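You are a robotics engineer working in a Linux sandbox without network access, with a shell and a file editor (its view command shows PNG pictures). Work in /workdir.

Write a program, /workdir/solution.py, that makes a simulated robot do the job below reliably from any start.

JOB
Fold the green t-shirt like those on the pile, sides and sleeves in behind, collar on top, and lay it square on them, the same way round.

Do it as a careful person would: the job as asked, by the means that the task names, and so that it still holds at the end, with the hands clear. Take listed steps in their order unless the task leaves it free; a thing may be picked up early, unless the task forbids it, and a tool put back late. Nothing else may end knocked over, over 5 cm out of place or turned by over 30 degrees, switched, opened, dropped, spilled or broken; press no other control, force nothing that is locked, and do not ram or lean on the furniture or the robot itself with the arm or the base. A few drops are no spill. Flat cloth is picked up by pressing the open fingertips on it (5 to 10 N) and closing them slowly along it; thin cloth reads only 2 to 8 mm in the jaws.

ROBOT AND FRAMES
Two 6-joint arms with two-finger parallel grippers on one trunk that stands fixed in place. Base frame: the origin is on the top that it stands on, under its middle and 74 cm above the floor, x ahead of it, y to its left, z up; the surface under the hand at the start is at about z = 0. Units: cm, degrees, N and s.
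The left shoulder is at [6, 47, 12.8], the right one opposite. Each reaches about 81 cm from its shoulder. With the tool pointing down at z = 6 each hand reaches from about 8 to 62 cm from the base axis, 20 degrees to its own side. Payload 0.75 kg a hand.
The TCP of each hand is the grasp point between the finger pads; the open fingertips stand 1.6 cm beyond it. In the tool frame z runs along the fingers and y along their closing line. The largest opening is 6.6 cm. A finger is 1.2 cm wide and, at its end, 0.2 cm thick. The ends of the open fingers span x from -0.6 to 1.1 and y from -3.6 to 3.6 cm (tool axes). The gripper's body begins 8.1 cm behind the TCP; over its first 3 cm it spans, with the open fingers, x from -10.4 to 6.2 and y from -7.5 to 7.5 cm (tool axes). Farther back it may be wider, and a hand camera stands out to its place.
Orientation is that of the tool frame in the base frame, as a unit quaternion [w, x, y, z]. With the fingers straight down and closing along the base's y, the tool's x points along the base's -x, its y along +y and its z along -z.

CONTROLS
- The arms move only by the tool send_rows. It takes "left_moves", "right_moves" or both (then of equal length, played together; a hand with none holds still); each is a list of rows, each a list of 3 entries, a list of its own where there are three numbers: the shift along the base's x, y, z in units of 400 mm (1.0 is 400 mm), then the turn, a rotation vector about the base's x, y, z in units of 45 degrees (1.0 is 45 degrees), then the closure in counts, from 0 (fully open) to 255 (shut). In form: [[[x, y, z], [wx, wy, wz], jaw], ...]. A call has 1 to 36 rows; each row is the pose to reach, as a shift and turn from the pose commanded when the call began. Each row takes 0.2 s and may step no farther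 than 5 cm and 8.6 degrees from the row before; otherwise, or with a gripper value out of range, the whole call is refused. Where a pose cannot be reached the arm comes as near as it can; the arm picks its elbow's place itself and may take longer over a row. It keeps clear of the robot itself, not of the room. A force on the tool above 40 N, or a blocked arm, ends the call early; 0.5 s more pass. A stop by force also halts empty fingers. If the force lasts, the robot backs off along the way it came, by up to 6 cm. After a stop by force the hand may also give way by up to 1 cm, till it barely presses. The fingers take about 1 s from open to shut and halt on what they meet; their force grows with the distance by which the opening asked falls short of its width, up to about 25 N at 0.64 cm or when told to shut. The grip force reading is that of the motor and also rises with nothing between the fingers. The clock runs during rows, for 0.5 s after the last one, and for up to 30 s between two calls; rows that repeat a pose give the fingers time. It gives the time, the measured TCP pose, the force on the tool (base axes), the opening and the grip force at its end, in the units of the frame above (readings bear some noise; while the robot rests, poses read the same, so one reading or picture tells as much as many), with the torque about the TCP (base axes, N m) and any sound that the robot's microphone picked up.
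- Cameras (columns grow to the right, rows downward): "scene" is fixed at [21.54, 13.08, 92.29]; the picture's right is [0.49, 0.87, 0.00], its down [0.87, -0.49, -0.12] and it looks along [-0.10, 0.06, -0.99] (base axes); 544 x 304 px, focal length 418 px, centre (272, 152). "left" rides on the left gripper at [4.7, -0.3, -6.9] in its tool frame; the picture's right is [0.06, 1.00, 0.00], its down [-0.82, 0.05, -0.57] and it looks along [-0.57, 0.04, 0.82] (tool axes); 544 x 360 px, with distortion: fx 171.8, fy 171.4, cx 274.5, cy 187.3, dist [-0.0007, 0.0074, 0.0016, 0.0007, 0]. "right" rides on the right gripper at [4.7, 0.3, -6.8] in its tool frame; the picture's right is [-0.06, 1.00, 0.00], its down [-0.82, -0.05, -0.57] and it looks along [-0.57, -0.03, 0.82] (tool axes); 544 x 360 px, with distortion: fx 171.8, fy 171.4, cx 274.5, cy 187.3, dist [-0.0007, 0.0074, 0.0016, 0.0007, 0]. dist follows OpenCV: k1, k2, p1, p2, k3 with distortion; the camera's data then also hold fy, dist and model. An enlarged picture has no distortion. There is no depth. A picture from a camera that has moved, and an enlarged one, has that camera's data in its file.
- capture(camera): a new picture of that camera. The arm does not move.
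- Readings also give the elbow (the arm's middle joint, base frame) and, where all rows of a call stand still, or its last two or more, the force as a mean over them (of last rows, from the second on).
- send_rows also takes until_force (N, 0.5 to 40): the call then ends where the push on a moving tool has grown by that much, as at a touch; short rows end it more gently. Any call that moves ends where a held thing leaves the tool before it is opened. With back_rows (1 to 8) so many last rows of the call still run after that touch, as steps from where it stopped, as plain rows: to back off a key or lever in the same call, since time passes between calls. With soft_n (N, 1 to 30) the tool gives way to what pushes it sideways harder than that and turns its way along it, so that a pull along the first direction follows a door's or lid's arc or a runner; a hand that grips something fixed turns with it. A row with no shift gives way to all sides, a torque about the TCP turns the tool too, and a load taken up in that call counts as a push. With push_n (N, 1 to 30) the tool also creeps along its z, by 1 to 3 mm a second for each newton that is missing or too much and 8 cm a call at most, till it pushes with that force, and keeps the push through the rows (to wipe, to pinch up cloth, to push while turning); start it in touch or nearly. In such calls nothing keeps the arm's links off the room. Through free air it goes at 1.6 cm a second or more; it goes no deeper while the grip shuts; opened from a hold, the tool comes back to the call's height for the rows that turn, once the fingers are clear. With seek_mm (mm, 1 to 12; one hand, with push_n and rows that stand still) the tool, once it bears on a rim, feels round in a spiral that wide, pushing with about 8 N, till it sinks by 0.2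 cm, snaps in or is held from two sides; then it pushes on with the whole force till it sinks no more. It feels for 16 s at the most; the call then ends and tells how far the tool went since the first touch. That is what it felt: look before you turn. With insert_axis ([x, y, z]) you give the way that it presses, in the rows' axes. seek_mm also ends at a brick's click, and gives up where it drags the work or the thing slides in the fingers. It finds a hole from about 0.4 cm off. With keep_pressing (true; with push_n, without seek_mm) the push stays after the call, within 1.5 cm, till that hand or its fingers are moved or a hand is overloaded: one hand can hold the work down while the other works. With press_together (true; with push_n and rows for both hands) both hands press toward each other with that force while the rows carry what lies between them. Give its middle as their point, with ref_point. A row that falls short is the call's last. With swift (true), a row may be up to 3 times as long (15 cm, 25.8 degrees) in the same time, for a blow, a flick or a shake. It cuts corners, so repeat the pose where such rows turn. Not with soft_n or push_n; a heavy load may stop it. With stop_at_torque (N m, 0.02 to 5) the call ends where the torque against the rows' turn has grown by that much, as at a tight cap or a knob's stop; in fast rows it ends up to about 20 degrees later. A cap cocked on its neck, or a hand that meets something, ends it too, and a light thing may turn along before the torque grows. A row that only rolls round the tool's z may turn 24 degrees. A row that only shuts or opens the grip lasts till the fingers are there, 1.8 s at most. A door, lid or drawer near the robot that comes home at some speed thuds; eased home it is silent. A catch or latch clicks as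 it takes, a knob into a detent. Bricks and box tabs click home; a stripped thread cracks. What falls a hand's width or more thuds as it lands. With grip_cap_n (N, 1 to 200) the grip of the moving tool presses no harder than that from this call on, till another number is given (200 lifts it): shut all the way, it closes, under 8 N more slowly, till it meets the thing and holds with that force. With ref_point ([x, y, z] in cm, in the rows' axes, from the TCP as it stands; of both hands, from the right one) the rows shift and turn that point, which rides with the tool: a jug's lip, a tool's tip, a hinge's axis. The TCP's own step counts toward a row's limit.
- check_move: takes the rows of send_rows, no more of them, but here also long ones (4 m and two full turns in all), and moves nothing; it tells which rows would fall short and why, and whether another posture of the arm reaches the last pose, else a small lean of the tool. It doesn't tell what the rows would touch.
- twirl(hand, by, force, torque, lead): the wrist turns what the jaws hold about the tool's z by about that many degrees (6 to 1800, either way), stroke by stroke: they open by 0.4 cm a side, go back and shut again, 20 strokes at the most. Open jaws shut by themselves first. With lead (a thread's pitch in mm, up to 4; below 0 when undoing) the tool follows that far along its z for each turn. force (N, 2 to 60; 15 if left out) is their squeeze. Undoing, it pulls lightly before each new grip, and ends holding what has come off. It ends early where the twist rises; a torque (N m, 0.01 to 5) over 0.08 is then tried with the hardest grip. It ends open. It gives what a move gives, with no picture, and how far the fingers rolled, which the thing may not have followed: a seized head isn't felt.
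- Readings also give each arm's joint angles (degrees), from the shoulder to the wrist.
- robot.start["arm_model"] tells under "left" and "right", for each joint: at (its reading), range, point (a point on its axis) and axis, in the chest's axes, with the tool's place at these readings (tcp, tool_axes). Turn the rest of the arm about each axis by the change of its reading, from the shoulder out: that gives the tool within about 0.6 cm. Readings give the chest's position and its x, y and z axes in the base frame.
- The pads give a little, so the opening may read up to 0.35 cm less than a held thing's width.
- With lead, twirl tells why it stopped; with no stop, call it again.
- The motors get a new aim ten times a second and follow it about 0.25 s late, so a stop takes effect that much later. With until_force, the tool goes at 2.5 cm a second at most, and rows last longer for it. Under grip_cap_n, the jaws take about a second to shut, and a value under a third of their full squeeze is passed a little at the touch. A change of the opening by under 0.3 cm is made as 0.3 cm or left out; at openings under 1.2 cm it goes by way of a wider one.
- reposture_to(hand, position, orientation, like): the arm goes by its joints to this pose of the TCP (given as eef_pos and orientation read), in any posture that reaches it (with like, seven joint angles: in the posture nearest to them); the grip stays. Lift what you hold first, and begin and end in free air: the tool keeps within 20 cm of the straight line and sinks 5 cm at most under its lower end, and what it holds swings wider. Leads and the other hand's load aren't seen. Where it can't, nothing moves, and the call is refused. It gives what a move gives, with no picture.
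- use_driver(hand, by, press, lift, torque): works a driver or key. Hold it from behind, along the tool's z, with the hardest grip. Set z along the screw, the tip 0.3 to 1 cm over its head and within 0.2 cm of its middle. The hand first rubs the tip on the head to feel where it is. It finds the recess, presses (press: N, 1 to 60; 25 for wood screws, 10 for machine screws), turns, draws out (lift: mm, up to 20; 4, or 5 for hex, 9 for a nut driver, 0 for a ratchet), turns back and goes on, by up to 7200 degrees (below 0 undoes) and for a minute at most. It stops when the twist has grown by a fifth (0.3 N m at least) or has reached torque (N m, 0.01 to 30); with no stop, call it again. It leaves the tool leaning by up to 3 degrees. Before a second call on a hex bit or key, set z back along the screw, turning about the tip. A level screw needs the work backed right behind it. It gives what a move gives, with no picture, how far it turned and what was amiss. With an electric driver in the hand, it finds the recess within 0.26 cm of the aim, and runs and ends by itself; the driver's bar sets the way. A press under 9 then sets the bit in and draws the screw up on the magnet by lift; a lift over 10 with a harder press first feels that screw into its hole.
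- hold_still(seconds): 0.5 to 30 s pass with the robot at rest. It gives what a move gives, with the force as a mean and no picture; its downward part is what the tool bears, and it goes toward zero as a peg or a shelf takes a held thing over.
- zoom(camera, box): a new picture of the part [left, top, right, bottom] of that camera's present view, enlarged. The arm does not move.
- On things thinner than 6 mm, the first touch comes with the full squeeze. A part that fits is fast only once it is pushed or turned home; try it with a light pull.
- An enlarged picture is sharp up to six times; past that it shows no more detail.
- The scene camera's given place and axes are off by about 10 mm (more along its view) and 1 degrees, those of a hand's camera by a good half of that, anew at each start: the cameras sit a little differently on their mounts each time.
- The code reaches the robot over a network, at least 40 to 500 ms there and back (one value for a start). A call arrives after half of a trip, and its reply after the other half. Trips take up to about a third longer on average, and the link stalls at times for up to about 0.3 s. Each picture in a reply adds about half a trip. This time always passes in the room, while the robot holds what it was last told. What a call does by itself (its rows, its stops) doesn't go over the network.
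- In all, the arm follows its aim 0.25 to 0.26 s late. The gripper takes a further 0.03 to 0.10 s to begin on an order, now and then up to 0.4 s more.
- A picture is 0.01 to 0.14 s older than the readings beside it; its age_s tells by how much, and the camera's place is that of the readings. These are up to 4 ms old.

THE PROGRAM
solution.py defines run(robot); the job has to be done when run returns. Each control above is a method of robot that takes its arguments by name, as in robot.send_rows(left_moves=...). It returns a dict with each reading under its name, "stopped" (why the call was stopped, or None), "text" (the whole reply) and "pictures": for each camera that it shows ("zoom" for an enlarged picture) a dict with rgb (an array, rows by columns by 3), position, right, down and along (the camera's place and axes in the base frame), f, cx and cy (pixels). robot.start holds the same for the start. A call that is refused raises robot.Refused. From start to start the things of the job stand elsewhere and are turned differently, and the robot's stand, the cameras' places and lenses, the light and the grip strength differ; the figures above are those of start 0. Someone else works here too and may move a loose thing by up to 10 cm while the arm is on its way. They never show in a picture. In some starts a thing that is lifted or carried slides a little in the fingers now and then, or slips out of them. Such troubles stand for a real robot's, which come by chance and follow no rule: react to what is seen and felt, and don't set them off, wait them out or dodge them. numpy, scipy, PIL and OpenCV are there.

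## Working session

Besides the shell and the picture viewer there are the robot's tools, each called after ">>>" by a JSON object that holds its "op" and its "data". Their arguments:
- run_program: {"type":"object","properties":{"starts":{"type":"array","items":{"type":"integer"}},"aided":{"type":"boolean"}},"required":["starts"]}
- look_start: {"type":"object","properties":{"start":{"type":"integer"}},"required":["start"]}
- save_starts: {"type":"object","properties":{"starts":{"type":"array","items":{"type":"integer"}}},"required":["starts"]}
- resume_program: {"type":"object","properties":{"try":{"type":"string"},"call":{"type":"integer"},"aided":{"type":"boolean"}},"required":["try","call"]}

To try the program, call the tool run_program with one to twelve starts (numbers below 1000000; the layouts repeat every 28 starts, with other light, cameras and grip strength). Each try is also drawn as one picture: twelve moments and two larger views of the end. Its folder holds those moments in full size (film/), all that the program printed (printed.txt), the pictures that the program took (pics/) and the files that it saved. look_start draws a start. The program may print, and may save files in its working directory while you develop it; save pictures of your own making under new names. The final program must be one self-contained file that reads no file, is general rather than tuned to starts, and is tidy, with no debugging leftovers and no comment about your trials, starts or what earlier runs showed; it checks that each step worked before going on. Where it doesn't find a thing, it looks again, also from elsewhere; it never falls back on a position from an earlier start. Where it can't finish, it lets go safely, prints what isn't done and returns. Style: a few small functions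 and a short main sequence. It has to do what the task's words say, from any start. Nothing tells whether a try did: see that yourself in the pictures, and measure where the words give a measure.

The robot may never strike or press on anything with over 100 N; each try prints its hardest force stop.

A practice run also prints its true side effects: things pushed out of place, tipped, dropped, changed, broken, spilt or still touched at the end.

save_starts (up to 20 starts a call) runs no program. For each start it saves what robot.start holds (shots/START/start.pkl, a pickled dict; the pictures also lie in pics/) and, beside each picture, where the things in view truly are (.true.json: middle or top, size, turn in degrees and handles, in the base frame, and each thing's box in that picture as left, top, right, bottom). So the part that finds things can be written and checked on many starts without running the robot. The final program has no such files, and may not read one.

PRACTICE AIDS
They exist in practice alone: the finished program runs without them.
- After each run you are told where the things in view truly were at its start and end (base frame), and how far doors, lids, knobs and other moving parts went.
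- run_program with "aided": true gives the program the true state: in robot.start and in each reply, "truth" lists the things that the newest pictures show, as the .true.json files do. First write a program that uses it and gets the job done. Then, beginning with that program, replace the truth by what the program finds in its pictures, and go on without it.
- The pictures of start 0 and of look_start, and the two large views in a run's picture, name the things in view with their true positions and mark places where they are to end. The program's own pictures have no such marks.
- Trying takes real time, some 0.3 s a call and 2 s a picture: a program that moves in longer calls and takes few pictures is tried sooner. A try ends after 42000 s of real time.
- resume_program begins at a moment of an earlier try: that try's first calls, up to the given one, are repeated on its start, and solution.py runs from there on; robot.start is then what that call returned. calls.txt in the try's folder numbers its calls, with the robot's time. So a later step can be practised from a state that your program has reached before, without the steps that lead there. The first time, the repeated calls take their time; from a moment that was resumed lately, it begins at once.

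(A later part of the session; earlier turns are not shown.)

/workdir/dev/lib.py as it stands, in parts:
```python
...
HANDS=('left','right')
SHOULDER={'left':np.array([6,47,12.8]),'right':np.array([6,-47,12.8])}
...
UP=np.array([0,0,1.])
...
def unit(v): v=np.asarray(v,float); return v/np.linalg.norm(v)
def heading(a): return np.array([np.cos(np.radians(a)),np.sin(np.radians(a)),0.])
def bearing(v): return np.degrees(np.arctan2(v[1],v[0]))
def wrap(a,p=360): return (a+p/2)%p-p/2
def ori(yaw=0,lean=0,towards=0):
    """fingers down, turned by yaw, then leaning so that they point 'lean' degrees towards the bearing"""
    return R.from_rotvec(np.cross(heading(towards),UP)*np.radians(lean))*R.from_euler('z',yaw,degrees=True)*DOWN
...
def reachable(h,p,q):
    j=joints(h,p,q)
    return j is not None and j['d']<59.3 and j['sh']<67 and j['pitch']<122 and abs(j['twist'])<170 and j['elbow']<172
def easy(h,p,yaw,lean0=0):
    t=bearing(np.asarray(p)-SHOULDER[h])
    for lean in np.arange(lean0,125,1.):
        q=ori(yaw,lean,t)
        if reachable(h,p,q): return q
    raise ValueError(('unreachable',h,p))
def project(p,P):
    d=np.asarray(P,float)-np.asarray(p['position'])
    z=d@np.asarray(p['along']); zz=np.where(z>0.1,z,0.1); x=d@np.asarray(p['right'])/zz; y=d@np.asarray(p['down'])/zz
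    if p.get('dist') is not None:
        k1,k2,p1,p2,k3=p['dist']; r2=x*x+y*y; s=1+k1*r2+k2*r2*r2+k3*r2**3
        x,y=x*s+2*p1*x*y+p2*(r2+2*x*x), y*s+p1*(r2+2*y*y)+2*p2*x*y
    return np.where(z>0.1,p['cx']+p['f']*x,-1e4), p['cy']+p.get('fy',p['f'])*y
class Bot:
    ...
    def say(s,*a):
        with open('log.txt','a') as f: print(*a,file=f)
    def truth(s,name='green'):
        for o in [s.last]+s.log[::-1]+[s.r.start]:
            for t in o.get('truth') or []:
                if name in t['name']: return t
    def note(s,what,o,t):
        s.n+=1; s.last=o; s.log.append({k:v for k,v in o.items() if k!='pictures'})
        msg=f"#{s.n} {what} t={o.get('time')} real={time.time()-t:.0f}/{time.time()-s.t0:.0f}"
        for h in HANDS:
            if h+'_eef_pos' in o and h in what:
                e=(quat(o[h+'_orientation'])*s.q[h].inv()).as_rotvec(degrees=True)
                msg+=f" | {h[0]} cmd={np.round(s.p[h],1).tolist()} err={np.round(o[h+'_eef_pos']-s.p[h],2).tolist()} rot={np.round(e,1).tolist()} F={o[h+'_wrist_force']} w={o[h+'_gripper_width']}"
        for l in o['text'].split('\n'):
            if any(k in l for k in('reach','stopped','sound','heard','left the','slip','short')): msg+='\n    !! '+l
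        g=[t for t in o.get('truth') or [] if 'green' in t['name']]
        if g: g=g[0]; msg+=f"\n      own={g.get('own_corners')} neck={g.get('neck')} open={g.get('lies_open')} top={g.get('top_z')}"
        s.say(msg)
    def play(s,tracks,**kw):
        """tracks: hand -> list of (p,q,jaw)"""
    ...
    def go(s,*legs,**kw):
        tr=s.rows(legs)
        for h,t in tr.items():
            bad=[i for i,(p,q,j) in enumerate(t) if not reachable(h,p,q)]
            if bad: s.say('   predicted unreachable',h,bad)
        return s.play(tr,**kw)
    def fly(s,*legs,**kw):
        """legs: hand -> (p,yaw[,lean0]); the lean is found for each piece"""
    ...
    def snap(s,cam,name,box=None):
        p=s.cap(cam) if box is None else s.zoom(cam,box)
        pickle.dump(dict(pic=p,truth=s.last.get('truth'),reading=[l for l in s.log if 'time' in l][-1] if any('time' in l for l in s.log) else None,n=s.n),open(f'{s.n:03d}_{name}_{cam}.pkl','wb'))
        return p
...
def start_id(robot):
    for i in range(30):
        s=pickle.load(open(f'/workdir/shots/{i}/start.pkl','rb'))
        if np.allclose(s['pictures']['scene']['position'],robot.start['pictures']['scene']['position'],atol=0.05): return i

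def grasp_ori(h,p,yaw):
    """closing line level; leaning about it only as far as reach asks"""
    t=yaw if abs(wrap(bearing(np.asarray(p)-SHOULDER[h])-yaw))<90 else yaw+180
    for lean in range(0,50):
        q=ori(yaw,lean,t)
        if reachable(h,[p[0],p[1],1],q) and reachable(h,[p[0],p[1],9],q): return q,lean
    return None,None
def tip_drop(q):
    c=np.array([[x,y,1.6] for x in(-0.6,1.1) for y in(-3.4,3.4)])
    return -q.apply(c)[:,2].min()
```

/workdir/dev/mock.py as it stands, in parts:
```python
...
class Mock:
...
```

View /workdir/view/b.png

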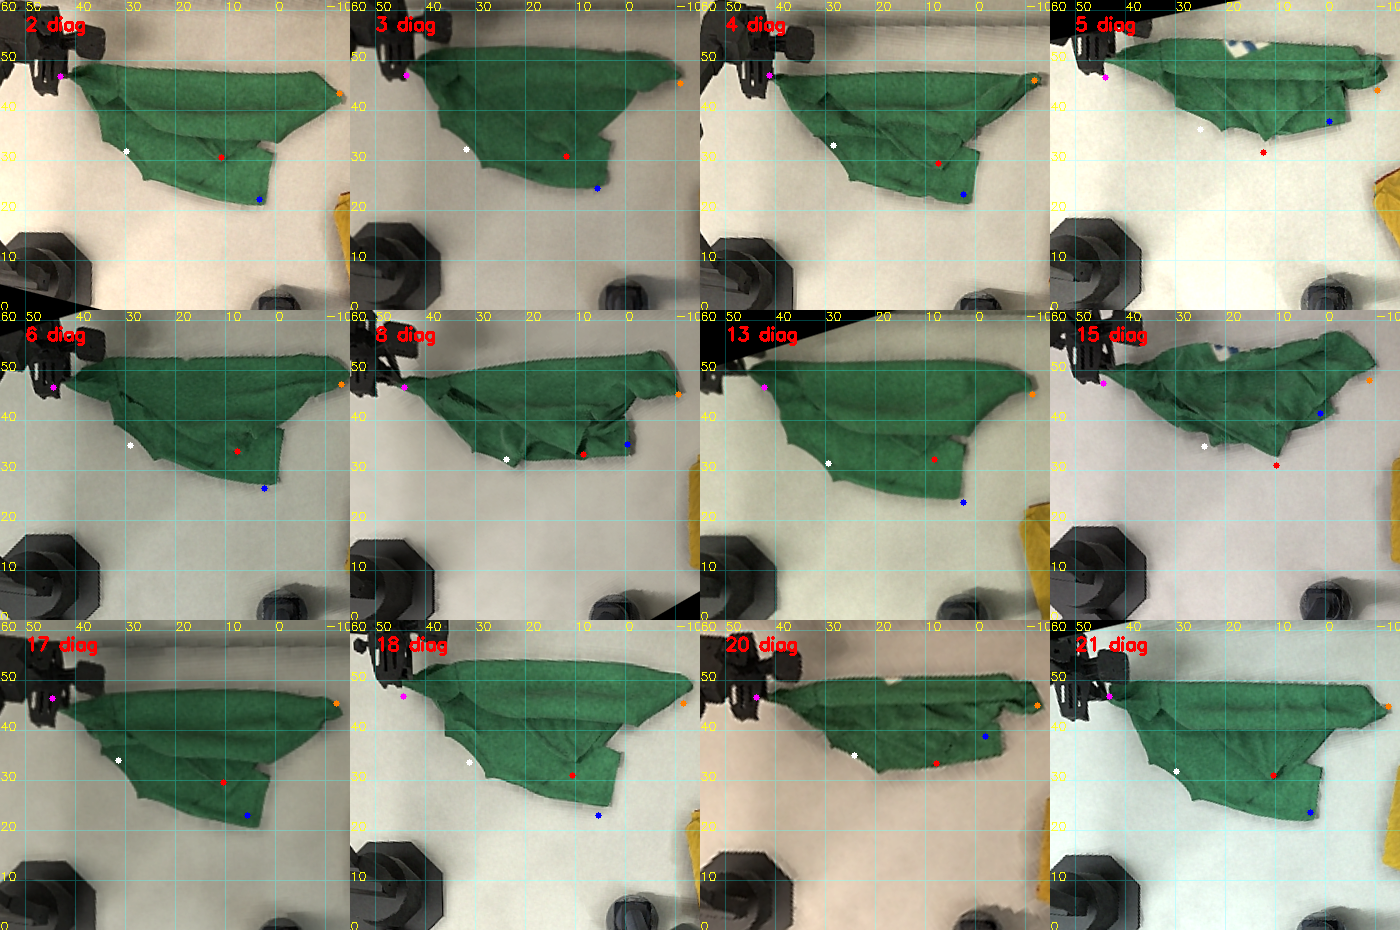

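View /workdir/view/a.png

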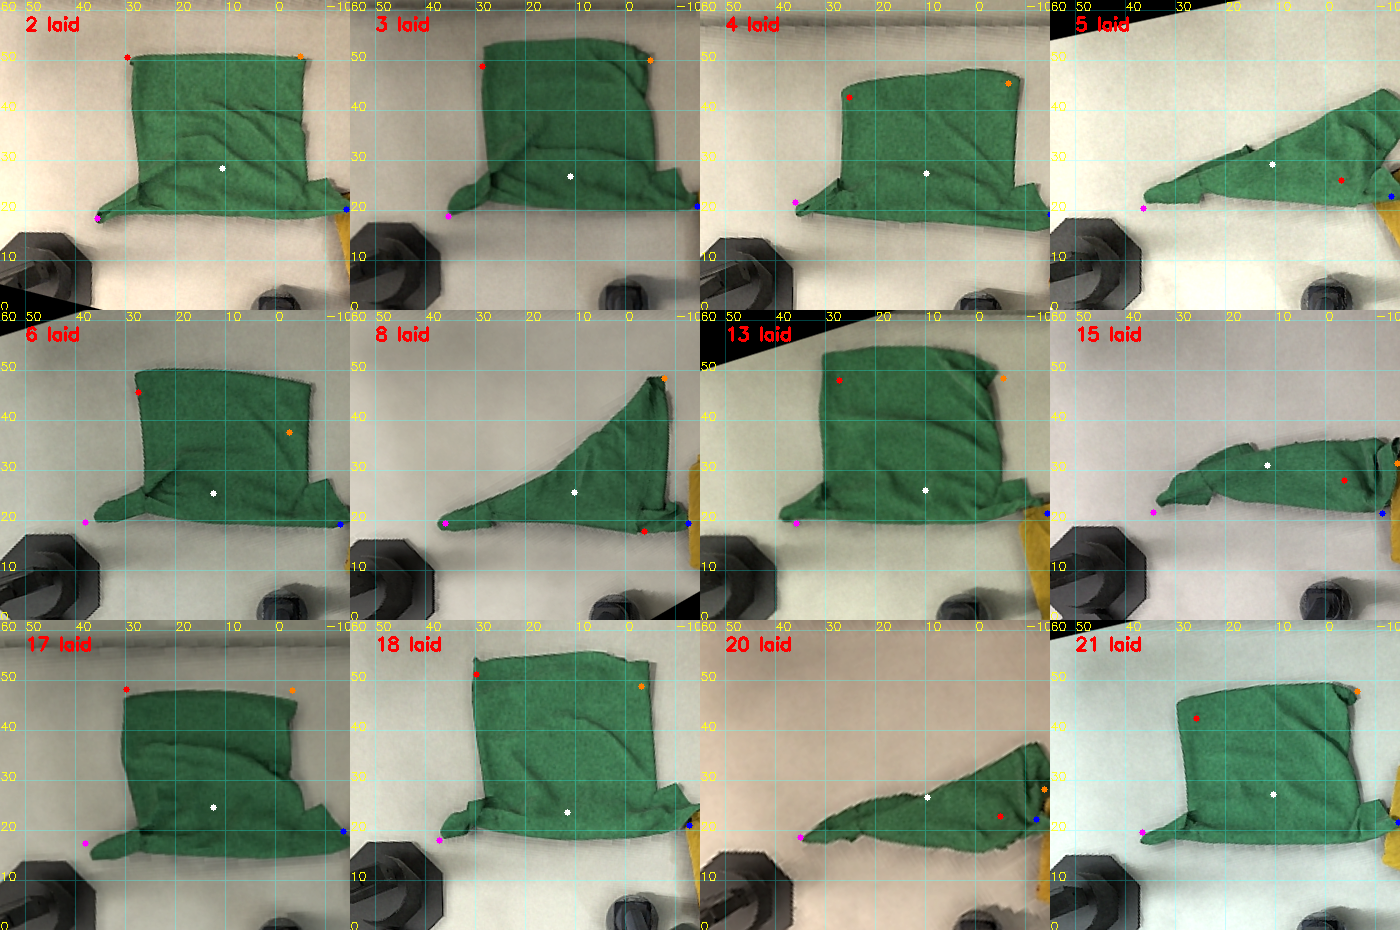

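View /workdir/start0/pics/000_scene.png

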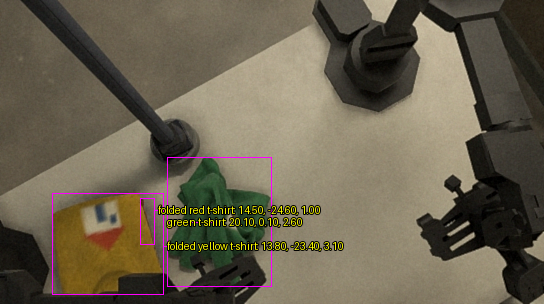

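```bash
cd /workdir; cat runs/006_start3/solution.py; cat shots/3/pics/000_scene.true.json | head -c 1800; python - <<'E'
import pickle,numpy as np,sys,cv2,json
sys.path.insert(0,'dev'); from lib import *
X,Y=np.meshgrid(np.arange(60,-11,-10),np.arange(60,-51,-10),indexing='ij'); C=np.zeros(X.shape,int)
for i in range(30):
    p=pickle.load(open(f'shots/{i}/start.pkl','rb'))['pictures']['scene']
    u,v=project(p,np.dstack([X,Y,0*X])); C+=(u>0)&(u<544)&(v>0)&(v<304)
    T=json.load(open(f'shots/{i}/pics/000_scene.true.json'))['things']
    y=[t for t in T if 'yellow' in t['name']]
    print(i,np.round(p['position']).tolist(),round(p['f']),y and {k:y[0][k] for k in y[0] if k in('middle','top','turn','yaw','centre','center','position','pos','yaw_deg')})
print(Y[0]); print(np.c_[X[:,0],C])
E
```

```text
import sys; sys.path.insert(0,'/workdir/dev')
from lib import *
V={2:dict(n=1,press=.3,gap=0,lay='slow'),3:dict(n=2,press=.3,gap=-4,lay='slow'),4:dict(n=8,press=.3,gap=0,lay='fast'),
   5:dict(n=12,press=.3,gap=-4,lay='fast'),6:dict(n=1,press=.15,gap=0,lay='fling'),8:dict(n=8,press=.15,gap=-4,lay='fling'),
   13:dict(n=12,press=.15,gap=0,lay='slow'),15:dict(n=1,press=.5,gap=-8,lay='slow'),17:dict(n=8,press=.5,gap=2,lay='slow'),
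   18:dict(n=10,press=.3,gap=0,lay='shake'),20:dict(n=10,press=.2,gap=-4,lay='shake'),21:dict(n=10,press=.1,gap=2,lay='fast')}
def pick(b,h,p,yaw,v,name,via=()):
    for dy in (0,15,-15,30,-30,45,-45,60,-60,75,90):
        q,lean=grasp_ori(h,p,yaw+dy)
        if q is not None and lean<30: break
    yaw+=dy; b.say('pick',h,np.round(p,1),yaw,lean); b.yaw[h]=yaw
    d=tip_drop(q); xy=np.array([p[0],p[1],0])-q.apply([0,0,1.6])*[1,1,0]
    b.go(*via,{h:(xy+[0,0,12],q,0)})
    b.snap(h,name+'_hover')
    b.go({h:(xy+[0,0,d+1.8],q,0)})
    b.go({h:(xy+[0,0,d-1.0],q,0),'step':0.5},until_force=4)
    z=b.p[h]-[0,0,v['press']]
    b.go({h:(z,q,0)},{h:(z,q,255),'n':v['n']})
    return xy
def own(b,k): return np.array(b.truth()['own_corners'][k])
def run(robot):
    b=Bot(robot); sid=start_id(robot); v=V[sid]; b.say('start',sid,v)
    g=b.truth(); tip=own(b,3); a=unit((tip-g['centre'])*[1,1,0]); yaw=wrap(bearing(a)-180)
    p=pick(b,'left',tip-2.5*a,yaw,v,'heap')
    b.fly({'left':([p[0]+4,p[1],18],yaw-10)},{'left':([24,10,38],-40)},{'left':([34,0,56],-60),'right':([36,-30,22],45)},
          {'left':([37,22,38],-75)},{'left':([38,40,18],-90)},{'left':([38,52,5],-90)})
    b.snap('scene','line')
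    tip=own(b,1); a=unit((tip-b.p['left'])*[1,1,0])
    p=pick(b,'right',tip-2.5*a,bearing(-a),v,'hem')
    D=max(np.linalg.norm(b.p['left']-b.p['right']),51); b.say('diag',np.linalg.norm(b.p['left']-b.p['right']))
    def two(x,z,y0,D,e=0,**k): return dict(left=([x,y0+D/2,z],-90,e),right=([x,y0-D/2,z],90,e),**k)
    b.fly(two(34,18,22,D-2),two(20,36,16,D),two(30,28,16,D),two(40,16,16,D),two(47,4,16,D))
    b.go({'right':(None,None,0)})
    b.fly({'right':([45,-12,14],90)},{'right':([40,-28,24],60)})
    b.snap('scene','diag')
    tip=own(b,2); a=unit((tip-b.truth()['centre'])*[1,1,0])
    p=pick(b,'right',tip-2.5*a,bearing(-a),v,'sleeve')
    D=47+v['gap']
    b.fly({'left':([44,41,22],-90),'right':([p[0]+6,p[1]-4,22],45)},two(42,47,13,D))
    b.snap('scene','hang'); b.snap('left','hang')
    if v['lay']=='shake':
        b.fly(two(42,37,13,D,step=10,turn=25),two(42,49,13,D,step=12,turn=25),two(42,37,13,D,step=12,turn=25),two(42,49,13,D,step=12,turn=25),swift=True)
    if v['lay'] in('slow','shake'):
        b.fly(two(47,40,13,D),two(40,28,13,D),two(30,14,12,D),two(21,6,11,D))
    elif v['lay']=='fast':
        k=dict(step=12,turn=25)
        b.fly(two(47,40,13,D,**k),two(40,26,13,D,**k),two(30,12,12,D,**k),two(21,6,11,D,**k),swift=True)
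    else:
        k=dict(step=14.5,turn=25)
        b.fly(two(24,44,12,D))
        b.fly(two(48,36,13,D,**k),two(40,20,13,D,**k),two(30,10,12,D,**k),two(21,6,11,D,**k),swift=True)
    b.snap('scene','laidheld')
    b.go({'left':(None,None,0),'right':(None,None,0)})
    b.fly({'left':([23,36,18],-90),'right':([21,-14,18],90)},{'left':([30,56,30],-60),'right':([30,-40,30],60)})
    p=b.snap('scene','laid')
    u,w=project(p,np.array([[x,y,0] for x in(5,60) for y in(-18,44)]))
    b.snap('scene','laidzoom',[max(0,u.min()),max(0,w.min()),min(544,u.max()),min(304,w.max())])
    pickle.dump(b.log,open('log.pkl','wb'))
{"time_s": 0.0, "things": [{"name": "green t-shirt", "centre": [20.1, 19.0, 2.6], "corners": [[14.8, 29.8, 0.3], [5.6, 15.3, 0.8], [25.4, 7.2, 0.5], [33.2, 21.8, 2.9]], "top_z": 8.0, "own_corners": [[23.3, 13.9, 0.6], [18.2, 15.8, 0.2], [23.3, 20.5, 0.1], [5.7, 16.5, 0.7]], "lies_open": 0.2, "neck": [15.7, 22.3, 0.2], "box": [172, 113, 257, 215]}, {"name": "folded yellow t-shirt", "centre": [13.9, -25.1, 3.1], "size": [21.5, 24.4, 2.1], "yaw": -90.0, "tilt": 0, "foot_top_z": [2.1, 4.1], "box": [337, 148, 416, 238]}, {"name": "folded red t-shirt", "centre": [14.8, -26.0, 1.0], "size": [21.5, 24.4, 2.1], "yaw": -93.0, "tilt": 0, "foot_top_z": [-0.2, 2.2], "box": [339, 147, 416, 226]}]}0 [22.0, 13.0, 92.0] 418 {'centre': [13.8, -23.4, 3.1], 'yaw': -106.0}
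1 [1.0, 8.0, 105.0] 418 {'centre': [6.1, -25.1, 3.1], 'yaw': -77.0}
2 [-1.0, 9.0, 107.0] 418 {'centre': [13.8, -23.0, 3.1], 'yaw': -80.0}
3 [-5.0, 2.0, 112.0] 418 {'centre': [13.9, -25.1, 3.1], 'yaw': -90.0}
4 [-11.0, 9.0, 109.0] 418 {'centre': [14.2, -25.5, 3.1], 'yaw': -104.0}
5 [3.0, -6.0, 108.0] 418 {'centre': [17.0, -21.8, 3.1], 'yaw': -61.0}
6 [5.0, -4.0, 108.0] 390 {'centre': [16.4, -23.8, 3.1], 'yaw': -106.0}
7 [-5.0, -6.0, 84.0] 359 {'centre': [14.2, -24.4, 3.1], 'yaw': -115.0}
8 [-2.0, -27.0, 107.0] 418 {'centre': [20.5, -24.1, 3.1], 'yaw': -93.0}
9 [-8.0, 14.0, 108.0] 418 {'centre': [11.1, -21.7, 3.1], 'yaw': -109.0}
10 [4.0, -12.0, 110.0] 418 []
11 [7.0, 3.0, 87.0] 353 {'centre': [24.3, -25.6, 3.1], 'yaw': -74.0}
12 [3.0, 11.0, 109.0] 418 {'centre': [20.1, -22.4, 3.1], 'yaw': -73.0}
13 [1.0, -18.0, 111.0] 418 {'centre': [11.4, -22.2, 3.1], 'yaw': -80.0}
14 [0.0, 26.0, 106.0] 403 {'centre': [21.9, -15.9, 3.1], 'yaw': -119.0}
15 [-3.0, -14.0, 107.0] 418 {'centre': [19.0, -22.7, 3.1], 'yaw': -94.0}
16 [3.0, 1.0, 107.0] 418 {'centre': [13.0, -20.8, 3.1], 'yaw': -100.0}
17 [8.0, -1.0, 108.0] 314 {'centre': [18.6, -25.5, 3.1], 'yaw': -95.0}
18 [-12.0, 4.0, 104.0] 418 {'centre': [10.4, -21.6, 3.1], 'yaw': -84.0}
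19 [7.0, -3.0, 114.0] 401 {'centre': [13.0, -20.8, 3.1], 'yaw': -99.0}
20 [13.0, 3.0, 112.0] 229 {'centre': [16.5, -22.0, 3.1], 'yaw': -99.0}
21 [3.0, -13.0, 106.0] 418 {'centre': [22.9, -23.0, 3.1], 'yaw': -103.0}
22 [9.0, -8.0, 111.0] 418 {'centre': [4.8, -24.3, 3.1], 'yaw': -90.0}
23 [13.0, -5.0, 112.0] 288 {'centre': [21.0, -22.3, 3.1], 'yaw': -62.0}
24 [-4.0, -6.0, 107.0] 418 {'centre': [17.1, -24.4, 3.1], 'yaw': -73.0}
25 [-5.0, 6.0, 107.0] 418 []
26 [7.0, 1.0, 115.0] 286 {'centre': [17.2, -23.2, 3.1], 'yaw': -106.0}
27 [10.0, 4.0, 110.0] 418 {'centre': [22.2, -13.9, 3.1], 'yaw': -70.0}
28 [10.0, 15.0, 90.0] 418 {'centre': [13.8, -23.4, 3.1], 'yaw': -106.0}
29 [6.0, 1.0, 111.0] 348 {'centre': [6.1, -25.1, 3.1], 'yaw': -77.0}
[ 60  50  40  30  20  10   0 -10 -20 -30 -40 -50]
[[ 60  22  23  28  27  28  28  28  28  27  27  26  26]
 [ 50  27  29  29  30  30  29  29  29  29  28  28  28]
 [ 40  28  29  29  30  30  30  29  29  29  29  28  28]
 [ 30  28  28  29  29  30  30  30  30  29  29  29  28]
 [ 20  28  28  28  29  30  30  30  30  30  30  28  28]
 [ 10  27  28  28  29  29  30  30  30  30  29  29  27]
 [  0  21  24  24  27  29  30  30  29  29  28  27  25]
 [-10  13  19  19  19  19  19  21  24  24  22  20  19]]
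```

```bash
cd /workdir; python - <<'E'
import json
for i in (10,25): print([(t['name'],t['centre'],t.get('yaw')) for t in json.load(open(f'shots/{i}/pics/000_scene.true.json'))['things']])
E
cat > solution.py <<'E'
import sys; sys.path.insert(0,'/workdir/dev')
from lib import *
V={6:dict(g='X',hem='first',sl='mid',carry='fold',W=4.4),13:dict(g='X',hem='after',sl='mid',carry='one',W=4.4),
   18:dict(g='X',hem='first',sl='tip',carry='B',W=6.6),21:dict(g='X',hem='after',sl='mid',carry='B',W=3.4),
   2:dict(g='Y',corner=0,sl='mid',carry='collar',W=4.4,twice=1),3:dict(g='Y',corner=1,sl='mid',carry='collar',W=3.4,twice=0),
   4:dict(g='Y',corner=0,sl='low',carry='collar',W=6.6,twice=1),5:dict(g='Y',corner=1,sl='tip',carry='collar',W=4.4,twice=0),
   8:dict(g='Y',corner=0,sl='mid',carry='fold',W=3.4,twice=1),15:dict(g='Y',corner=1,sl='mid',carry='fold',W=4.4,twice=0),
   17:dict(g='Y',corner=0,sl='low',carry='fold',W=4.4,twice=1),20:dict(g='Y',corner=0,sl='mid',carry='one',W=4.4,twice=1)}
SG={'left':1,'right':-1}; PARK={'left':([30,50,26],-60),'right':([34,-42,26],60)}
def P(xy,z): return np.array([xy[0],xy[1],z],float)
def own(b,k): return np.array(b.truth()['own_corners'][k])*[1,1,0]
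def jaw(W): return int(255*(1-W/6.6))
def pick(b,h,p,yaw,name):
    for dy in (0,15,-15,30,-30,45,-45,60,-60,75,90):
        q,lean=grasp_ori(h,p,yaw+dy)
        if q is not None and lean<35: break
    yaw+=dy; b.say('pick',h,np.round(p,1),yaw,lean); b.yaw[h]=yaw
    d=tip_drop(q); xy=P(p,0)-q.apply([0,0,1.6])*[1,1,0]
    b.go({h:(xy+[0,0,9],q,0)},{h:(xy+[0,0,d+2.6],q,0)})
    b.snap(h,name+'_hover')
    b.go({h:(xy+[0,0,d+1.5],q,0)},{h:(xy+[0,0,d-1.0],q,0),'step':0.5},until_force=4)
    z=b.p[h]-[0,0,.25]
    b.go({h:(z,q,0)},{h:(z,q,255)})
    return xy
def edge(b,G,W,name,tilt=0,thick=0,lean0=None):
    """G: hand -> (edge point, outward bearing, wished yaw, surface z). Returns held points."""
    w=W/2; S={}
    for h,(p,beta,wish,z0) in G.items():
        yaw=wish+wrap(beta+90-wish,180); u=heading(beta); c=P(p,0)-(w-0.6)*u
        t=yaw if abs(wrap(bearing(c-SHOULDER[h])-yaw))<90 else yaw+180
        best=None
        for extra in (0,8,16,24):
            for lean in range((lean0 or {}).get(h,0),46):
                q=R.from_rotvec(np.cross(-u,UP)*np.radians(tilt))*ori(yaw,lean,t)
                q=R.from_rotvec(np.cross(u,UP)*np.radians(extra)*np.sign(u@(c-SHOULDER[h])))*q
                if all(reachable(h,c+d,q) for d in([0,0,z0+1],[0,0,z0+9],-w*u+[0,0,z0+1])): best=q; break
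            if best is not None: break
        q=best if best is not None else easy(h,P(c,2),yaw)
        b.say('edge',name,h,np.round(c,1),'yaw',round(yaw),'lean',lean,'extra',extra); b.yaw[h]=yaw
        tips=q.apply([[x,y,1.6] for x in(-.6,1.1) for y in(-w,w)]); d=-tips[:,2].min()+z0
        low=q.apply([0.25,0,1.6]) if lean<5 else q.apply([1.1 if q.apply([1,0,0])[2]<0 else -.6,0,1.6])
        S[h]=(c-low*[1,1,0],q,d,u,c)
    j=jaw(W)
    b.go({h:(s[0]+[0,0,s[2]+8],s[1],j) for h,s in S.items()},{h:(s[0]+[0,0,s[2]+2.4+thick],s[1],j) for h,s in S.items()})
    for h,(xy,q,d,u,c) in S.items():
        b.snap(h,name+'_hover')
        b.go({h:(xy+[0,0,d+1.4+thick],q,j)},{h:(xy+[0,0,d-1.2],q,j),'step':0.5},until_force=4)
    tr={}
    for h,(xy,q,d,u,c) in S.items():
        z=b.p[h]-[0,0,.25]; n=max(2,int(round(w/0.66)))
        tr[h]=[(z,q,j)]+[(z-u*w*k/n,q,j if k==1 else 255) for k in range(1,n+1)]+[(z-u*w,q,255)]
    b.play(tr)
    if hasattr(b.r,'truths'): return {h:s[4]-w*s[3] for h,s in S.items()}
    empty=[h for h in S if b.last[h+'_gripper_width']<0.1]
    b.say('GRASP',name,{h:b.last[h+'_gripper_width'] for h in S})
    for h in empty:
        xy,q,d,u,c=S[h]; b.go({h:(b.p[h]+[0,0,3],q,0)}); pick(b,h,c-u,b.yaw[h],name+'_again'); b.say('GRASP again',h,b.last[h+'_gripper_width'])
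    return {h:s[4]-w*s[3] for h,s in S.items()}
def letgo(b,away,W=3.0,park=True):
    b.go({h:(None,None,jaw(W)) for h in away})
    b.go({h:(b.p[h]+2.5*d+[0,0,1.0],None,None) for h,d in away.items()},{h:(b.p[h]+3*d+[0,0,7],None,None) for h,d in away.items()})
def park(b,*hs): b.fly({h:PARK[h] for h in hs or HANDS})
def look(b,name,c,r=32):
    p=b.r.start['pictures']['scene']; u,v=project(p,np.array([[c[0]+x*.8,c[1]+y,0] for x in(-r,r) for y in(-r,r)]))
    b.snap('scene',name,[max(0,u.min()),max(0,v.min()),min(544,u.max()),min(304,v.max())])
def two(x,z,y0,D,e=0,yaw=90,**k): return dict(left=([x,y0+D/2,z],-yaw,e),right=([x,y0-D/2,z],yaw,e),**k)
def flip(b,h,held,target,yaw,zend=3.4,park_after=True):
    L=np.linalg.norm(target-held)/2; y0=b.yaw[h]; d=unit(target-held)
    b.fly({h:(P(held+d*L*.3,2+L*.45),y0+(yaw-y0)*.2)},{h:(P(held+d*L,2+L*.85),y0+(yaw-y0)*.6)},{h:(P(held+d*L*1.65,2.5+L*.45),yaw)},{h:(P(target-.5*d,zend),yaw),'step':3})
    letgo(b,{h:d}); park(b,h)
def run(robot):
    b=Bot(robot); sid=start_id(robot); v=V[sid]; b.say('start',sid,v); W=v['W']
    g=b.truth(); tip=own(b,3); a=unit((tip-g['centre'])*[1,1,0]); yaw=wrap(bearing(a)-180)
    p=pick(b,'left',tip-2.5*a,yaw,'heap')
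    b.fly({'left':([p[0]+4,p[1],18],yaw-10)},{'left':([24,10,40],-40)},{'left':([33,-2,62],-60),'right':([36,-34,22],45)},{'left':([33,-2,62],-60),'n':3},
          {'left':([35,-2,50],-70)},{'left':([37,26,42],-80)},{'left':([38,47,22],-90)},{'left':([38,58,5],-90)})
    b.snap('scene','line')
    tip=own(b,1); a=unit((tip-b.p['left'])*[1,1,0])
    pick(b,'right',tip-2.5*a,bearing(-a),'hem')
    D=max(np.linalg.norm(b.p['left']-b.p['right']),51)
    b.fly(two(34,18,24,D-2),two(20,36,16,D),two(30,28,16,D),two(40,16,16,D),two(47,4,16,D))
    b.go({'right':(None,None,0)})
    b.fly({'right':([45,-12,14],90)},{'right':([38,-24,22],60)})
    b.snap('scene','diag')
    tip=own(b,2); a=unit((tip-b.truth()['centre'])*[1,1,0])
    p=pick(b,'right',tip-2.5*a,bearing(-a),'sleeve'); D=46
    b.fly({'left':([44,41,22],-90),'right':([p[0]+6,p[1]-4,22],45)},two(44,46,12,D),two(50,42,12,D,35),two(50,34,12,D,35),two(34,27,12,D),two(22,17,11,D),two(15,8,10,D-2))
    b.go({'left':(None,None,0),'right':(None,None,0)})
    b.fly({'left':([20,34,18],-80),'right':([18,-14,18],80)},{'left':([34,44,20],-45),'right':([38,-24,20],45)})
    b.snap('scene','spread')
    hA,hB=own(b,0),own(b,1); l=unit(hA-hB); ax=bearing(l)-90
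    held=edge(b,{'left':(hA,ax+45,-45,0),'right':(hB,ax-45,45,0)},W,'hems')
    m=(W-0.6)*0.707; D=34.2-2*m; Lh=43.5-m; c=9
    X=v['g']=='X'
    for k in range(1+v.get('twice',0)):
        b.fly(two(36,22,c+2,D-1,0,70),two(20,42,c,D,20),two(13,Lh+7,c,D,20),two(13,Lh+7,c,D,20,n=3))
        b.snap('scene',f'hemhang{k}')
        if X: b.fly(two(12,Lh-1,c,D,20),two(32,30,c,D,20),two(42,21,c,D,25),two(50,10,c,D,35),two(12.5+Lh,3.2,c,D,35))
        else: b.fly(two(12,Lh-1,c,D,20),two(30,32,c,D,20),two(44,30,c,D,25),two(49,23,c,D,35))
        look(b,f'hemlaid{k}',[36,c])
    neck=np.array(b.truth()['neck'])*[1,1,0]; mid=(b.p['left']+b.p['right'])/2*[1,1,0]
    a=unit(mid-neck) if X else heading(0); l=np.cross(UP,a); o=neck-1.3*a; ax=bearing(a)
    def B(s,t): return o+s*a+t*l
    def pair(s,z,D,e=0,eR=None,**k): return dict(left=(P(B(s,D/2),z),ax-90,e),right=(P(B(s,-D/2),z),ax+90,e if eR is None else eR),**k)
    F=23.9; T=10.3
    def reframe():
        nonlocal o
        n=np.array(b.truth()['neck'])*[1,1,0]; b.say('neck moved',np.round(n-1.3*a-o,1)); o=n-1.3*a
    if not X:
        f=Lh-F
        b.fly(pair(F+.5,f+1.2,D,35),pair(F-f*.55,f*.5+2.5,D,20),pair(F-f+1.0,3.8,D,0,step=3))
        letgo(b,{h:-a for h in HANDS}); park(b); look(b,'crossed',B(12,0)); reframe()
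        if v['corner']:
            held=edge(b,{h:(B(F-2.2,SG[h]*17.2),ax+SG[h]*70,0,0) for h in HANDS},W,'corners',tilt=4,thick=.5)
            for h in HANDS:
                t=(held[h]-o)@l; flip(b,h,held[h],held[h]+l*2*(SG[h]*T-t)-a*1.0,b.yaw[h]+SG[h]*30,4)
            look(b,'corners',B(12,0))
    elif v['hem']=='first':
        for h in HANDS:
            hp=b.p[h]*[1,1,0]; t=(hp-o)@l; flip(b,h,hp,hp+l*2*(SG[h]*(T-.8)-t)-a*2.0,SG[h]*10,3.4)
        look(b,'hemfold',B(22,0)); reframe()
    else:
        letgo(b,{h:a*.3 for h in HANDS}); park(b); look(b,'flat',B(22,0)); reframe()
    G={}; nominal={}
    for h,k in(('left',3),('right',2)):
        tip=own(b,k); s,t=(tip-o)@a,(tip-o)@l; flat=abs(t)>25; down={'tip':1.5,'mid':5,'low':8}[v['sl']] if flat else 0
        beta=ax+SG[h]*70; p=tip+down*heading(beta-SG[h]*90); z0=max(0,b.truth()['own_corners'][k][2]-.4)
        b.say('sleeve',h,round(s,1),round(t,1),z0); G[h]=(p,beta,0,z0 if z0>2.5 else 0)
        nominal[h]=None if flat else B(8.4,SG[h]*(28.5-W+.6))
    held=edge(b,G,W,'sleeves')
    for h in HANDS:
        n=held[h] if nominal[h] is None else nominal[h]; t=(n-o)@l
        flip(b,h,held[h],n+l*2*(SG[h]*T-t),b.yaw[h]+SG[h]*30,4.4)
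        look(b,'sleeve'+h[0],B(14,0))
    reframe()
    if X and v['hem']=='after':
        held=edge(b,{h:(own(b,k),ax+SG[h]*45,-SG[h]*45,0) for h,k in(('left',0),('right',1))},W,'hems2',lean0={'left':25})
        for h in HANDS:
            t=SG[h]*D/2; flip(b,h,held[h],B(Lh,2*SG[h]*(T-.8)-t),SG[h]*10,3.4)
        look(b,'hemfold',B(22,0)); reframe()
    if X and v['carry']!='B':
        s=max((own(b,k)-o)@a for k in(0,1)); s=min(max(s,42.5),44)
        held=edge(b,{h:(B(s,SG[h]*8.3),ax+SG[h]*25,-SG[h]*70,0) for h in HANDS},W,'hemend',tilt=4,thick=.5,lean0={'left':35,'right':25})
        D=np.linalg.norm(held['left']-held['right']); f=(held['left']-o)@a-F
        b.fly(pair(F+f*.65,f*.5+2,D,35),pair(F,f+1.2,D,35),pair(F-f*.55,f*.5+3,D,35),pair(F-f+1.2,4.8,D,35,step=3))
        letgo(b,{h:-a for h in HANDS}); park(b); look(b,'crossed',B(12,0)); reframe()
    pile=b.truth('yellow'); pc=P(pile['centre'],0); pa=bearing(heading(pile['yaw']+90)); pu=heading(pa); pl=np.cross(UP,pu); top=4.1
    def over(s,z,D,hs=HANDS,leanL=None,**k):
        d={}
        for h in hs:
            p=P(pc+s*pu+SG[h]*D/2*pl,z); yaw=pa-SG[h]*90; b.yaw[h]=yaw
            if h=='left':
                q=next((q for q in(ori(yaw,e,-125 if p[0]<14 else -105) for e in range(42,110)) if reachable(h,p,q)),None)
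            else: q=next((q for q in(ori(yaw,e,bearing(p-SHOULDER[h])) for e in range(0,110)) if reachable(h,p,q)),ori(yaw))
            d[h]=(p,q,None)
        return dict(d,**k)
    kind=v['carry']; hs=('right',) if kind=='one' else HANDS; hold=W-.6
    if kind in('fold','one'):
        G={h:(B(F+.5,0 if kind=='one' else SG[h]*8.3),ax,-SG[h]*90,0) for h in hs}
    else: G={h:(B(1.2,SG[h]*8.6),ax+180-SG[h]*15,-SG[h]*90,0) for h in hs}
    held=edge(b,G,W,'carry',tilt=7,thick=1.2,lean0={'left':38,'right':10})
    D=0 if kind=='one' else np.linalg.norm(held['left']-held['right'])
    def lift(s,z): return {h:x for h,x in pair(s,z,D,38,10).items() if h in hs}
    if kind in('fold','one'):
        n=24.4-hold
        b.fly(lift(F-hold-6,12),lift(4,n+4),lift(2,n+11)); look(b,'hanging',B(2,0))
        b.go(over(12,n+top+6,D,hs,step=3),over(12,n+top+6,D,hs,n=4)); b.snap('scene','overpile')
        b.go(over(11.7,n+top+.6,D,hs,step=3),over(12.2-n*.5,top+n*.6+1.6,D,hs,step=3),over(12.2-n*.85,top+n*.25+2,D,hs,step=3),over(12.2-n+.3,top+3.2,D,hs,step=2))
        away=-pu
    elif kind=='collar':
        n=24.4-hold-1.2
        b.fly(lift(hold+7,12),lift(F-4,n+4),lift(F-4,n+11)); look(b,'hanging',B(F,0))
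        b.go(over(6,n+top+7,D,step=3),over(-11.7,n+top+6,D,step=3),over(-11.7,n+top+6,D,n=4)); b.snap('scene','overpile')
        b.go(over(-11.7,n+top+.6,D,step=3),over(-12.2+n*.5,top+n*.6+1.6,D,step=3),over(-12.2+n*.85,top+n*.25+2,D,step=3),over(-12.2+n-.3,top+3.2,D,step=2))
        away=pu
    else:
        n=43.5-hold-1.2; f=24.4-hold-1.2
        b.fly(lift(hold+10,16),lift(26,34),lift(30,n+10)); look(b,'hanging',B(30,0))
        b.go(over(7,n+top+5,D,step=3),over(7,n+top+5,D,n=5)); b.snap('scene','overpile')
        b.go(over(6,n+top,D,step=3),over(-6,top+f+11,D,step=3),over(-12.2,top+f+2,D,step=3)); b.snap('scene','half')
        b.go(over(-12.2+f*.5,top+f*.6+2.5,D,step=3),over(-12.2+f*.85,top+f*.25+3,D,step=3),over(-12.2+f-.3,top+4,D,step=2))
        away=pu
    look(b,'placed',pc,22)
    letgo(b,{h:away for h in hs})
    b.go({h:(b.p[h]+[6,0,8],None,None) for h in hs}); b.fly({'left':([32,10,28],-80),'right':([36,-34,26],70)}); b.fly({'left':([32,36,28],-60),'right':([40,-50,24],60)})
    look(b,'end',pc,22)
E
cat > dev/mock8.py <<'E'
from mock import *
import solution
os.makedirs('/tmp/m',exist_ok=True); os.chdir('/tmp/m')
for sid,v in solution.V.items():
    if os.path.exists('log.txt'): os.remove('log.txt')
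    x0=12.5 if v['g']=='X' else 24
    flat=dict(own_corners=[[x0+43.5,26.2,0],[x0+43.5,-8.2,0],[x0+8.4,-19.5,0],[x0+8.4,37.5,0]],neck=[x0+1.3,9,0])
    T=[dict(own_corners=[[36,20,2],[35,6,0],[38,20,0],[38,60,5]]),dict(own_corners=[[30,11,0],[45,-11,0],[24,5,0],[47,43,4]],centre=[37,17,0]),
       dict(own_corners=[[44,28,0],[44,-6,0],[15,-14,0],[15,35,0]]),flat]
    m=Mock(sid,T); print('=====',sid,v); solution.run(m); print('time',round(m.t))
    os.system("grep -E 'edge|pick' log.txt | cut -c1-90 | tr '\\n' ';'; echo")
E
cd dev; python mock8.py 2>&1 | cut -c1-1100 | head -70
```

```text
[('green t-shirt', [22.9, 14.1, 2.6], None)]
[('green t-shirt', [13.8, 14.1, 2.6], None)]
pick left [ 9.5 20.3  0. ] -21.29115521972622 0;pick right [35.1  8.5  0. ] 86.69813432556501 18;pick right [25.8  6.7  0. ] 42.70938995736147 1;edge hems left [42.9 26.9  0. ] yaw -45 lean 0 extra 0;edge hems right [42.9 -4.9  0. ] yaw 45 lean 0 extra 0;edge sleeves left [25.1 34.3  0. ] yaw -20 lean 0 extra 0;edge sleeves right [ 25.1 -16.3   0. ] yaw 20 lean 0 extra 0;edge hemend left [54.5 16.6  0. ] yaw -65 lean 35 extra 0;edge hemend right [54.5  1.4  0. ] yaw 65 lean 37 extra 0;edge carry left [35.3 17.3  0. ] yaw -90 lean 38 extra 0;edge carry right [35.3  0.7  0. ] yaw 90 lean 10 extra 0;
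pick left [ 5.1 14.2  0. ] 12.231500921230122 0;pick right [35.1  8.5  0. ] 86.69813432556501 18;pick right [25.8  6.7  0. ] 42.70938995736147 1;edge hems left [42.9 26.9  0. ] yaw -45 lean 0 extra 0;edge hems right [42.9 -4.9  0. ] yaw 45 lean 0 extra 0;edge sleeves left [25.1 34.3  0. ] yaw -20 lean 0 extra 0;edge sleeves right [ 25.1 -16.3   0. ] yaw 20 lean 0 extra 0;edge hems2 left [54.9 25.1  0. ] yaw -45 lean 25 extra 0;edge hems2 right [54.9 -7.1  0. ] yaw 45 lean 18 extra 0;edge hemend left [54.5 16.6  0. ] yaw -65 lean 35 extra 0;edge hemend right [54.5  1.4  0. ] yaw 65 lean 37 extra 0;edge carry right [35.3  9.   0. ] yaw 90 lean 24 extra 0;
pick left [ 7.2 15.1  0. ] -9.84901451111702 0;pick right [35.1  8.5  0. ] 86.69813432556501 18;pick right [25.8  6.7  0. ] 42.70938995736147 1;edge hems left [42.1 26.1  0. ] yaw -45 lean 0 extra 0;edge hems right [42.1 -4.1  0. ] yaw 45 lean 0 extra 0;edge sleeves left [21.4 34.4  0. ] yaw -20 lean 0 extra 0;edge sleeves right [ 21.4 -16.4   0. ] yaw 20 lean 0 extra 0;edge carry left [16.3 16.9  0. ] yaw -105 lean 38 extra 0;edge carry right [16.3  1.1  0. ] yaw 105 lean 10 extra 0;
pick left [ 8.8 19.8  0. ] -7.465190856121438 0;pick right [35.1  8.5  0. ] 86.69813432556501 18;pick right [25.8  6.7  0. ] 42.70938995736147 1;edge hems left [43.2 27.2  0. ] yaw -45 lean 0 extra 0;edge hems right [43.2 -5.2  0. ] yaw 45 lean 0 extra 0;edge sleeves left [25.2 34.8  0. ] yaw -20 lean 0 extra 0;edge sleeves right [ 25.2 -16.8   0. ] yaw 20 lean 0 extra 0;edge hems2 left [55.2 25.4  0. ] yaw -45 lean 25 extra 0;edge hems2 right [55.2 -7.4  0. ] yaw 45 lean 18 extra 0;edge carry left [14.8 17.3  0. ] yaw -105 lean 38 extra 0;edge carry right [14.8  0.7  0. ] yaw 105 lean 10 extra 0;
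pick left [ 3.1 17.5  0. ] 1.177144885982102 0;pick right [35.1  8.5  0. ] 86.69813432556501 18;pick right [25.8  6.7  0. ] 42.70938995736147 1;edge hems left [42.9 26.9  0. ] yaw -45 lean 0 extra 0;edge hems right [42.9 -4.9  0. ] yaw 45 lean 0 extra 0;edge sleeves left [36.6 34.3  0. ] yaw -20 lean 0 extra 0;edge sleeves right [ 36.6 -16.3   0. ] yaw 20 lean 0 extra 0;edge carry left [26.7 17.2  0. ] yaw -105 lean 38 extra 0;edge carry right [26.7  0.8  0. ] yaw 105 lean 10 extra 0;
pick left [ 8.2 16.9  0. ] 9.849014511117048 0;pick right [35.1  8.5  0. ] 86.69813432556501 18;pick right [25.8  6.7  0. ] 42.70938995736147 1;edge hems left [43.2 27.2  0. ] yaw -45 lean 0 extra 0;edge hems right [43.2 -5.2  0. ] yaw 45 lean 0 extra 0;edge corners left [45.3 25.2  0. ] yaw -20 lean 0 extra 0;edge corners right [45.3 -7.2  0. ] yaw 20 lean 0 extra 0;edge sleeves left [36.7 34.8  0. ] yaw -20 lean 0 extra 0;edge sleeves right [ 36.7 -16.8   0. ] yaw 20 lean 0 extra 0;edge carry left [26.3 17.3  0. ] yaw -105 lean 38 extra 0;edge carry right [26.3  0.7  0. ] yaw 105 lean 10 extra 0;
pick left [ 5.3 15.2  0. ] 7.907162702958431 0;pick right [35.1  8.5  0. ] 86.69813432556501 18;pick right [25.8  6.7  0. ] 42.70938995736147 1;edge hems left [42.1 26.1  0. ] yaw -45 lean 0 extra 0;edge hems right [42.1 -4.1  0. ] yaw 45 lean 0 extra 0;edge sleeves left [39.  32.2  0. ] yaw -20 lean 0 extra 0;edge sleeves right [ 39.  -14.2   0. ] yaw 20 lean 0 extra 0;edge carry left [27.8 16.9  0. ] yaw -105 lean 38 extra 0;edge carry right [27.8  1.1  0. ] yaw 105 lean 10 extra 0;
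pick left [10.2 19.9  0. ] -1.5693548047489685 0;pick right [35.1  8.5  0. ] 86.69813432556501 18;pick right [25.8  6.7  0. ] 42.70938995736147 1;edge hems left [42.9 26.9  0. ] yaw -45 lean 0 extra 0;edge hems right [42.9 -4.9  0. ] yaw 45 lean 0 extra 0;edge corners left [45.2 24.7  0. ] yaw -20 lean 0 extra 0;edge corners right [45.2 -6.7  0. ] yaw 20 lean 0 extra 0;edge sleeves left [33.3 35.5  0. ] yaw -20 lean 0 extra 0;edge sleeves right [ 33.3 -17.5   0. ] yaw 20 lean 0 extra 0;edge carry left [26.7 17.2  0. ] yaw -105 lean 38 extra 0;edge carry right [26.7  0.8  0. ] yaw 105 lean 10 extra 0;
pick left [11.7 20.4  0. ] -10.234802763423204 0;pick right [35.1  8.5  0. ] 86.69813432556501 18;pick right [25.8  6.7  0. ] 42.70938995736147 1;edge hems left [43.2 27.2  0. ] yaw -45 lean 0 extra 0;edge hems right [43.2 -5.2  0. ] yaw 45 lean 0 extra 0;edge sleeves left [36.7 34.8  0. ] yaw -20 lean 0 extra 0;edge sleeves right [ 36.7 -16.8   0. ] yaw 20 lean 0 extra 0;edge carry left [47.3 17.3  0. ] yaw -90 lean 38 extra 0;edge carry right [47.3  0.7  0. ] yaw 90 lean 29 extra 0;
pick left [11.3 23.8  0. ] -23.043597800155737 0;pick right [35.1  8.5  0. ] 86.69813432556501 18;pick right [25.8  6.7  0. ] 42.70938995736147 1;edge hems left [42.9 26.9  0. ] yaw -45 lean 0 extra 0;edge hems right [42.9 -4.9  0. ] yaw 45 lean 0 extra 0;edge corners left [45.2 24.7  0. ] yaw -20 lean 0 extra 0;edge corners right [45.2 -6.7  0. ] yaw 20 lean 0 extra 0;edge sleeves left [36.6 34.3  0. ] yaw -20 lean 0 extra 0;edge sleeves right [ 36.6 -16.3   0. ] yaw 20 lean 0 extra 0;edge carry left [46.8 17.3  0. ] yaw -90 lean 38 extra 0;edge carry right [46.8  0.7  0. ] yaw 90 lean 28 extra 0;
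pick left [ 7.1 14.7  0. ] 2.744955893838096 0;pick right [35.1  8.5  0. ] 86.69813432556501 18;pick right [25.8  6.7  0. ] 42.70938995736147 1;edge hems left [42.9 26.9  0. ] yaw -45 lean 0 extra 0;edge hems right [42.9 -4.9  0. ] yaw 45 lean 0 extra 0;edge sleeves left [39.4 33.3  0. ] yaw -20 lean 0 extra 0;edge sleeves right [ 39.4 -15.3   0. ] yaw 20 lean 0 extra 0;edge carry left [46.8 17.3  0. ] yaw -90 lean 38 extra 0;edge carry right [46.8  0.7  0. ] yaw 90 lean 28 extra 0;
pick left [ 5.9 17.9  0. ] -15.083059822329886 0;pick right [35.1  8.5  0. ] 86.69813432556501 18;pick right [25.8  6.7  0. ] 42.70938995736147 1;edge hems left [42.9 26.9  0. ] yaw -45 lean 0 extra 0;edge hems right [42.9 -4.9  0. ] yaw 45 lean 0 extra 0;edge sleeves left [36.6 34.3  0. ] yaw -20 lean 0 extra 0;edge sleeves right [ 36.6 -16.3   0. ] yaw 20 lean 0 extra 0;edge carry right [46.8  9.   0. ] yaw 90 lean 45 extra 8;
===== 6 {'g': 'X', 'hem': 'first', 'sl': 'mid', 'carry': 'fold', 'W': 4.4}
UNREACH right [51.  6.  4.] None
UNREACH right [51.  7.  7.] None
UNREACH right [51.  7. 10.] None
UNREACH right [50.  4. 11.] None
UNREACH right [24. 14.  5.] None
UNREACH right [24. 14.  8.] None
UNREACH right [24. 14. 11.] None
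UNREACH right [25.  9. 13.] None
time 161
===== 13 {'g': 'X', 'hem': 'after', 'sl': 'mid', 'carry': 'one', 'W': 4.4}
UNREACH right [24. 14.  5.] None
UNREACH right [24. 14.  8.] None
UNREACH right [24. 14. 11.] None
UNREACH right [25.  9. 13.] None
UNREACH left [53. 11.  7.] None
UNREACH left [53. 11. 10.] None
UNREACH right [53.  6.  4.] None
UNREACH right [53.  7.  7.] None
UNREACH right [53.  7. 10.] None
UNREACH right [52.  4. 11.] None
UNREACH right [51.  1. 12.] None
time 172
===== 18 {'g': 'X', 'hem': 'first', 'sl': 'tip', 'carry': 'B', 'W': 6.6}
UNREACH right [49.  5.  4.] None
UNREACH right [49.  5.  7.] None
UNREACH right [49.  5. 10.] None
UNREACH right [48.  1. 12.] None
UNREACH right [20. 13.  5.] None
UNREACH right [20. 13.  8.] None
UNREACH right [20. 13. 11.] None
time 144
===== 21 {'g': 'X', 'hem': 'after', 'sl': 'mid', 'carry': 'B', 'W': 3.4}
UNREACH right [25. 15.  5.] None
UNREACH right [25. 15.  8.] None
UNREACH right [25. 15. 11.] None
UNREACH right [25. 11. 12.] None
UNREACH left [54. 11.  4.] None
UNREACH left [54. 11.  7.] None
UNREACH left [54. 10. 10.] None
UNREACH right [54.  7.  4.] None
UNREACH right [54.  7.  7.] None
UNREACH right [54.  8. 10.] None
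UNREACH right [53.  5. 11.] None
UNREACH right [52.  1. 12.] None
UNREACH left [40.  9. 49.] None
UNREACH left [39.  6. 49.] None
UNREACH left [38.  4. 49.] None
UNREACH left [37.  1. 49.] None
UNREACH left [37. -1. 49.] None
UNREACH left [36. -4. 49.] None
UNREACH left [35. -7. 49.] None
UNREACH left [34. -9. 49.] None
UNREACH left [ 33. -12.  49.] None
UNREACH left [ 32. -14.  49.] None
UNREACH left [ 31. -17.  49.] None
UNREACH left [ 31. -17.  49.] None
UNREACH left [ 31. -17.  49.] None
```

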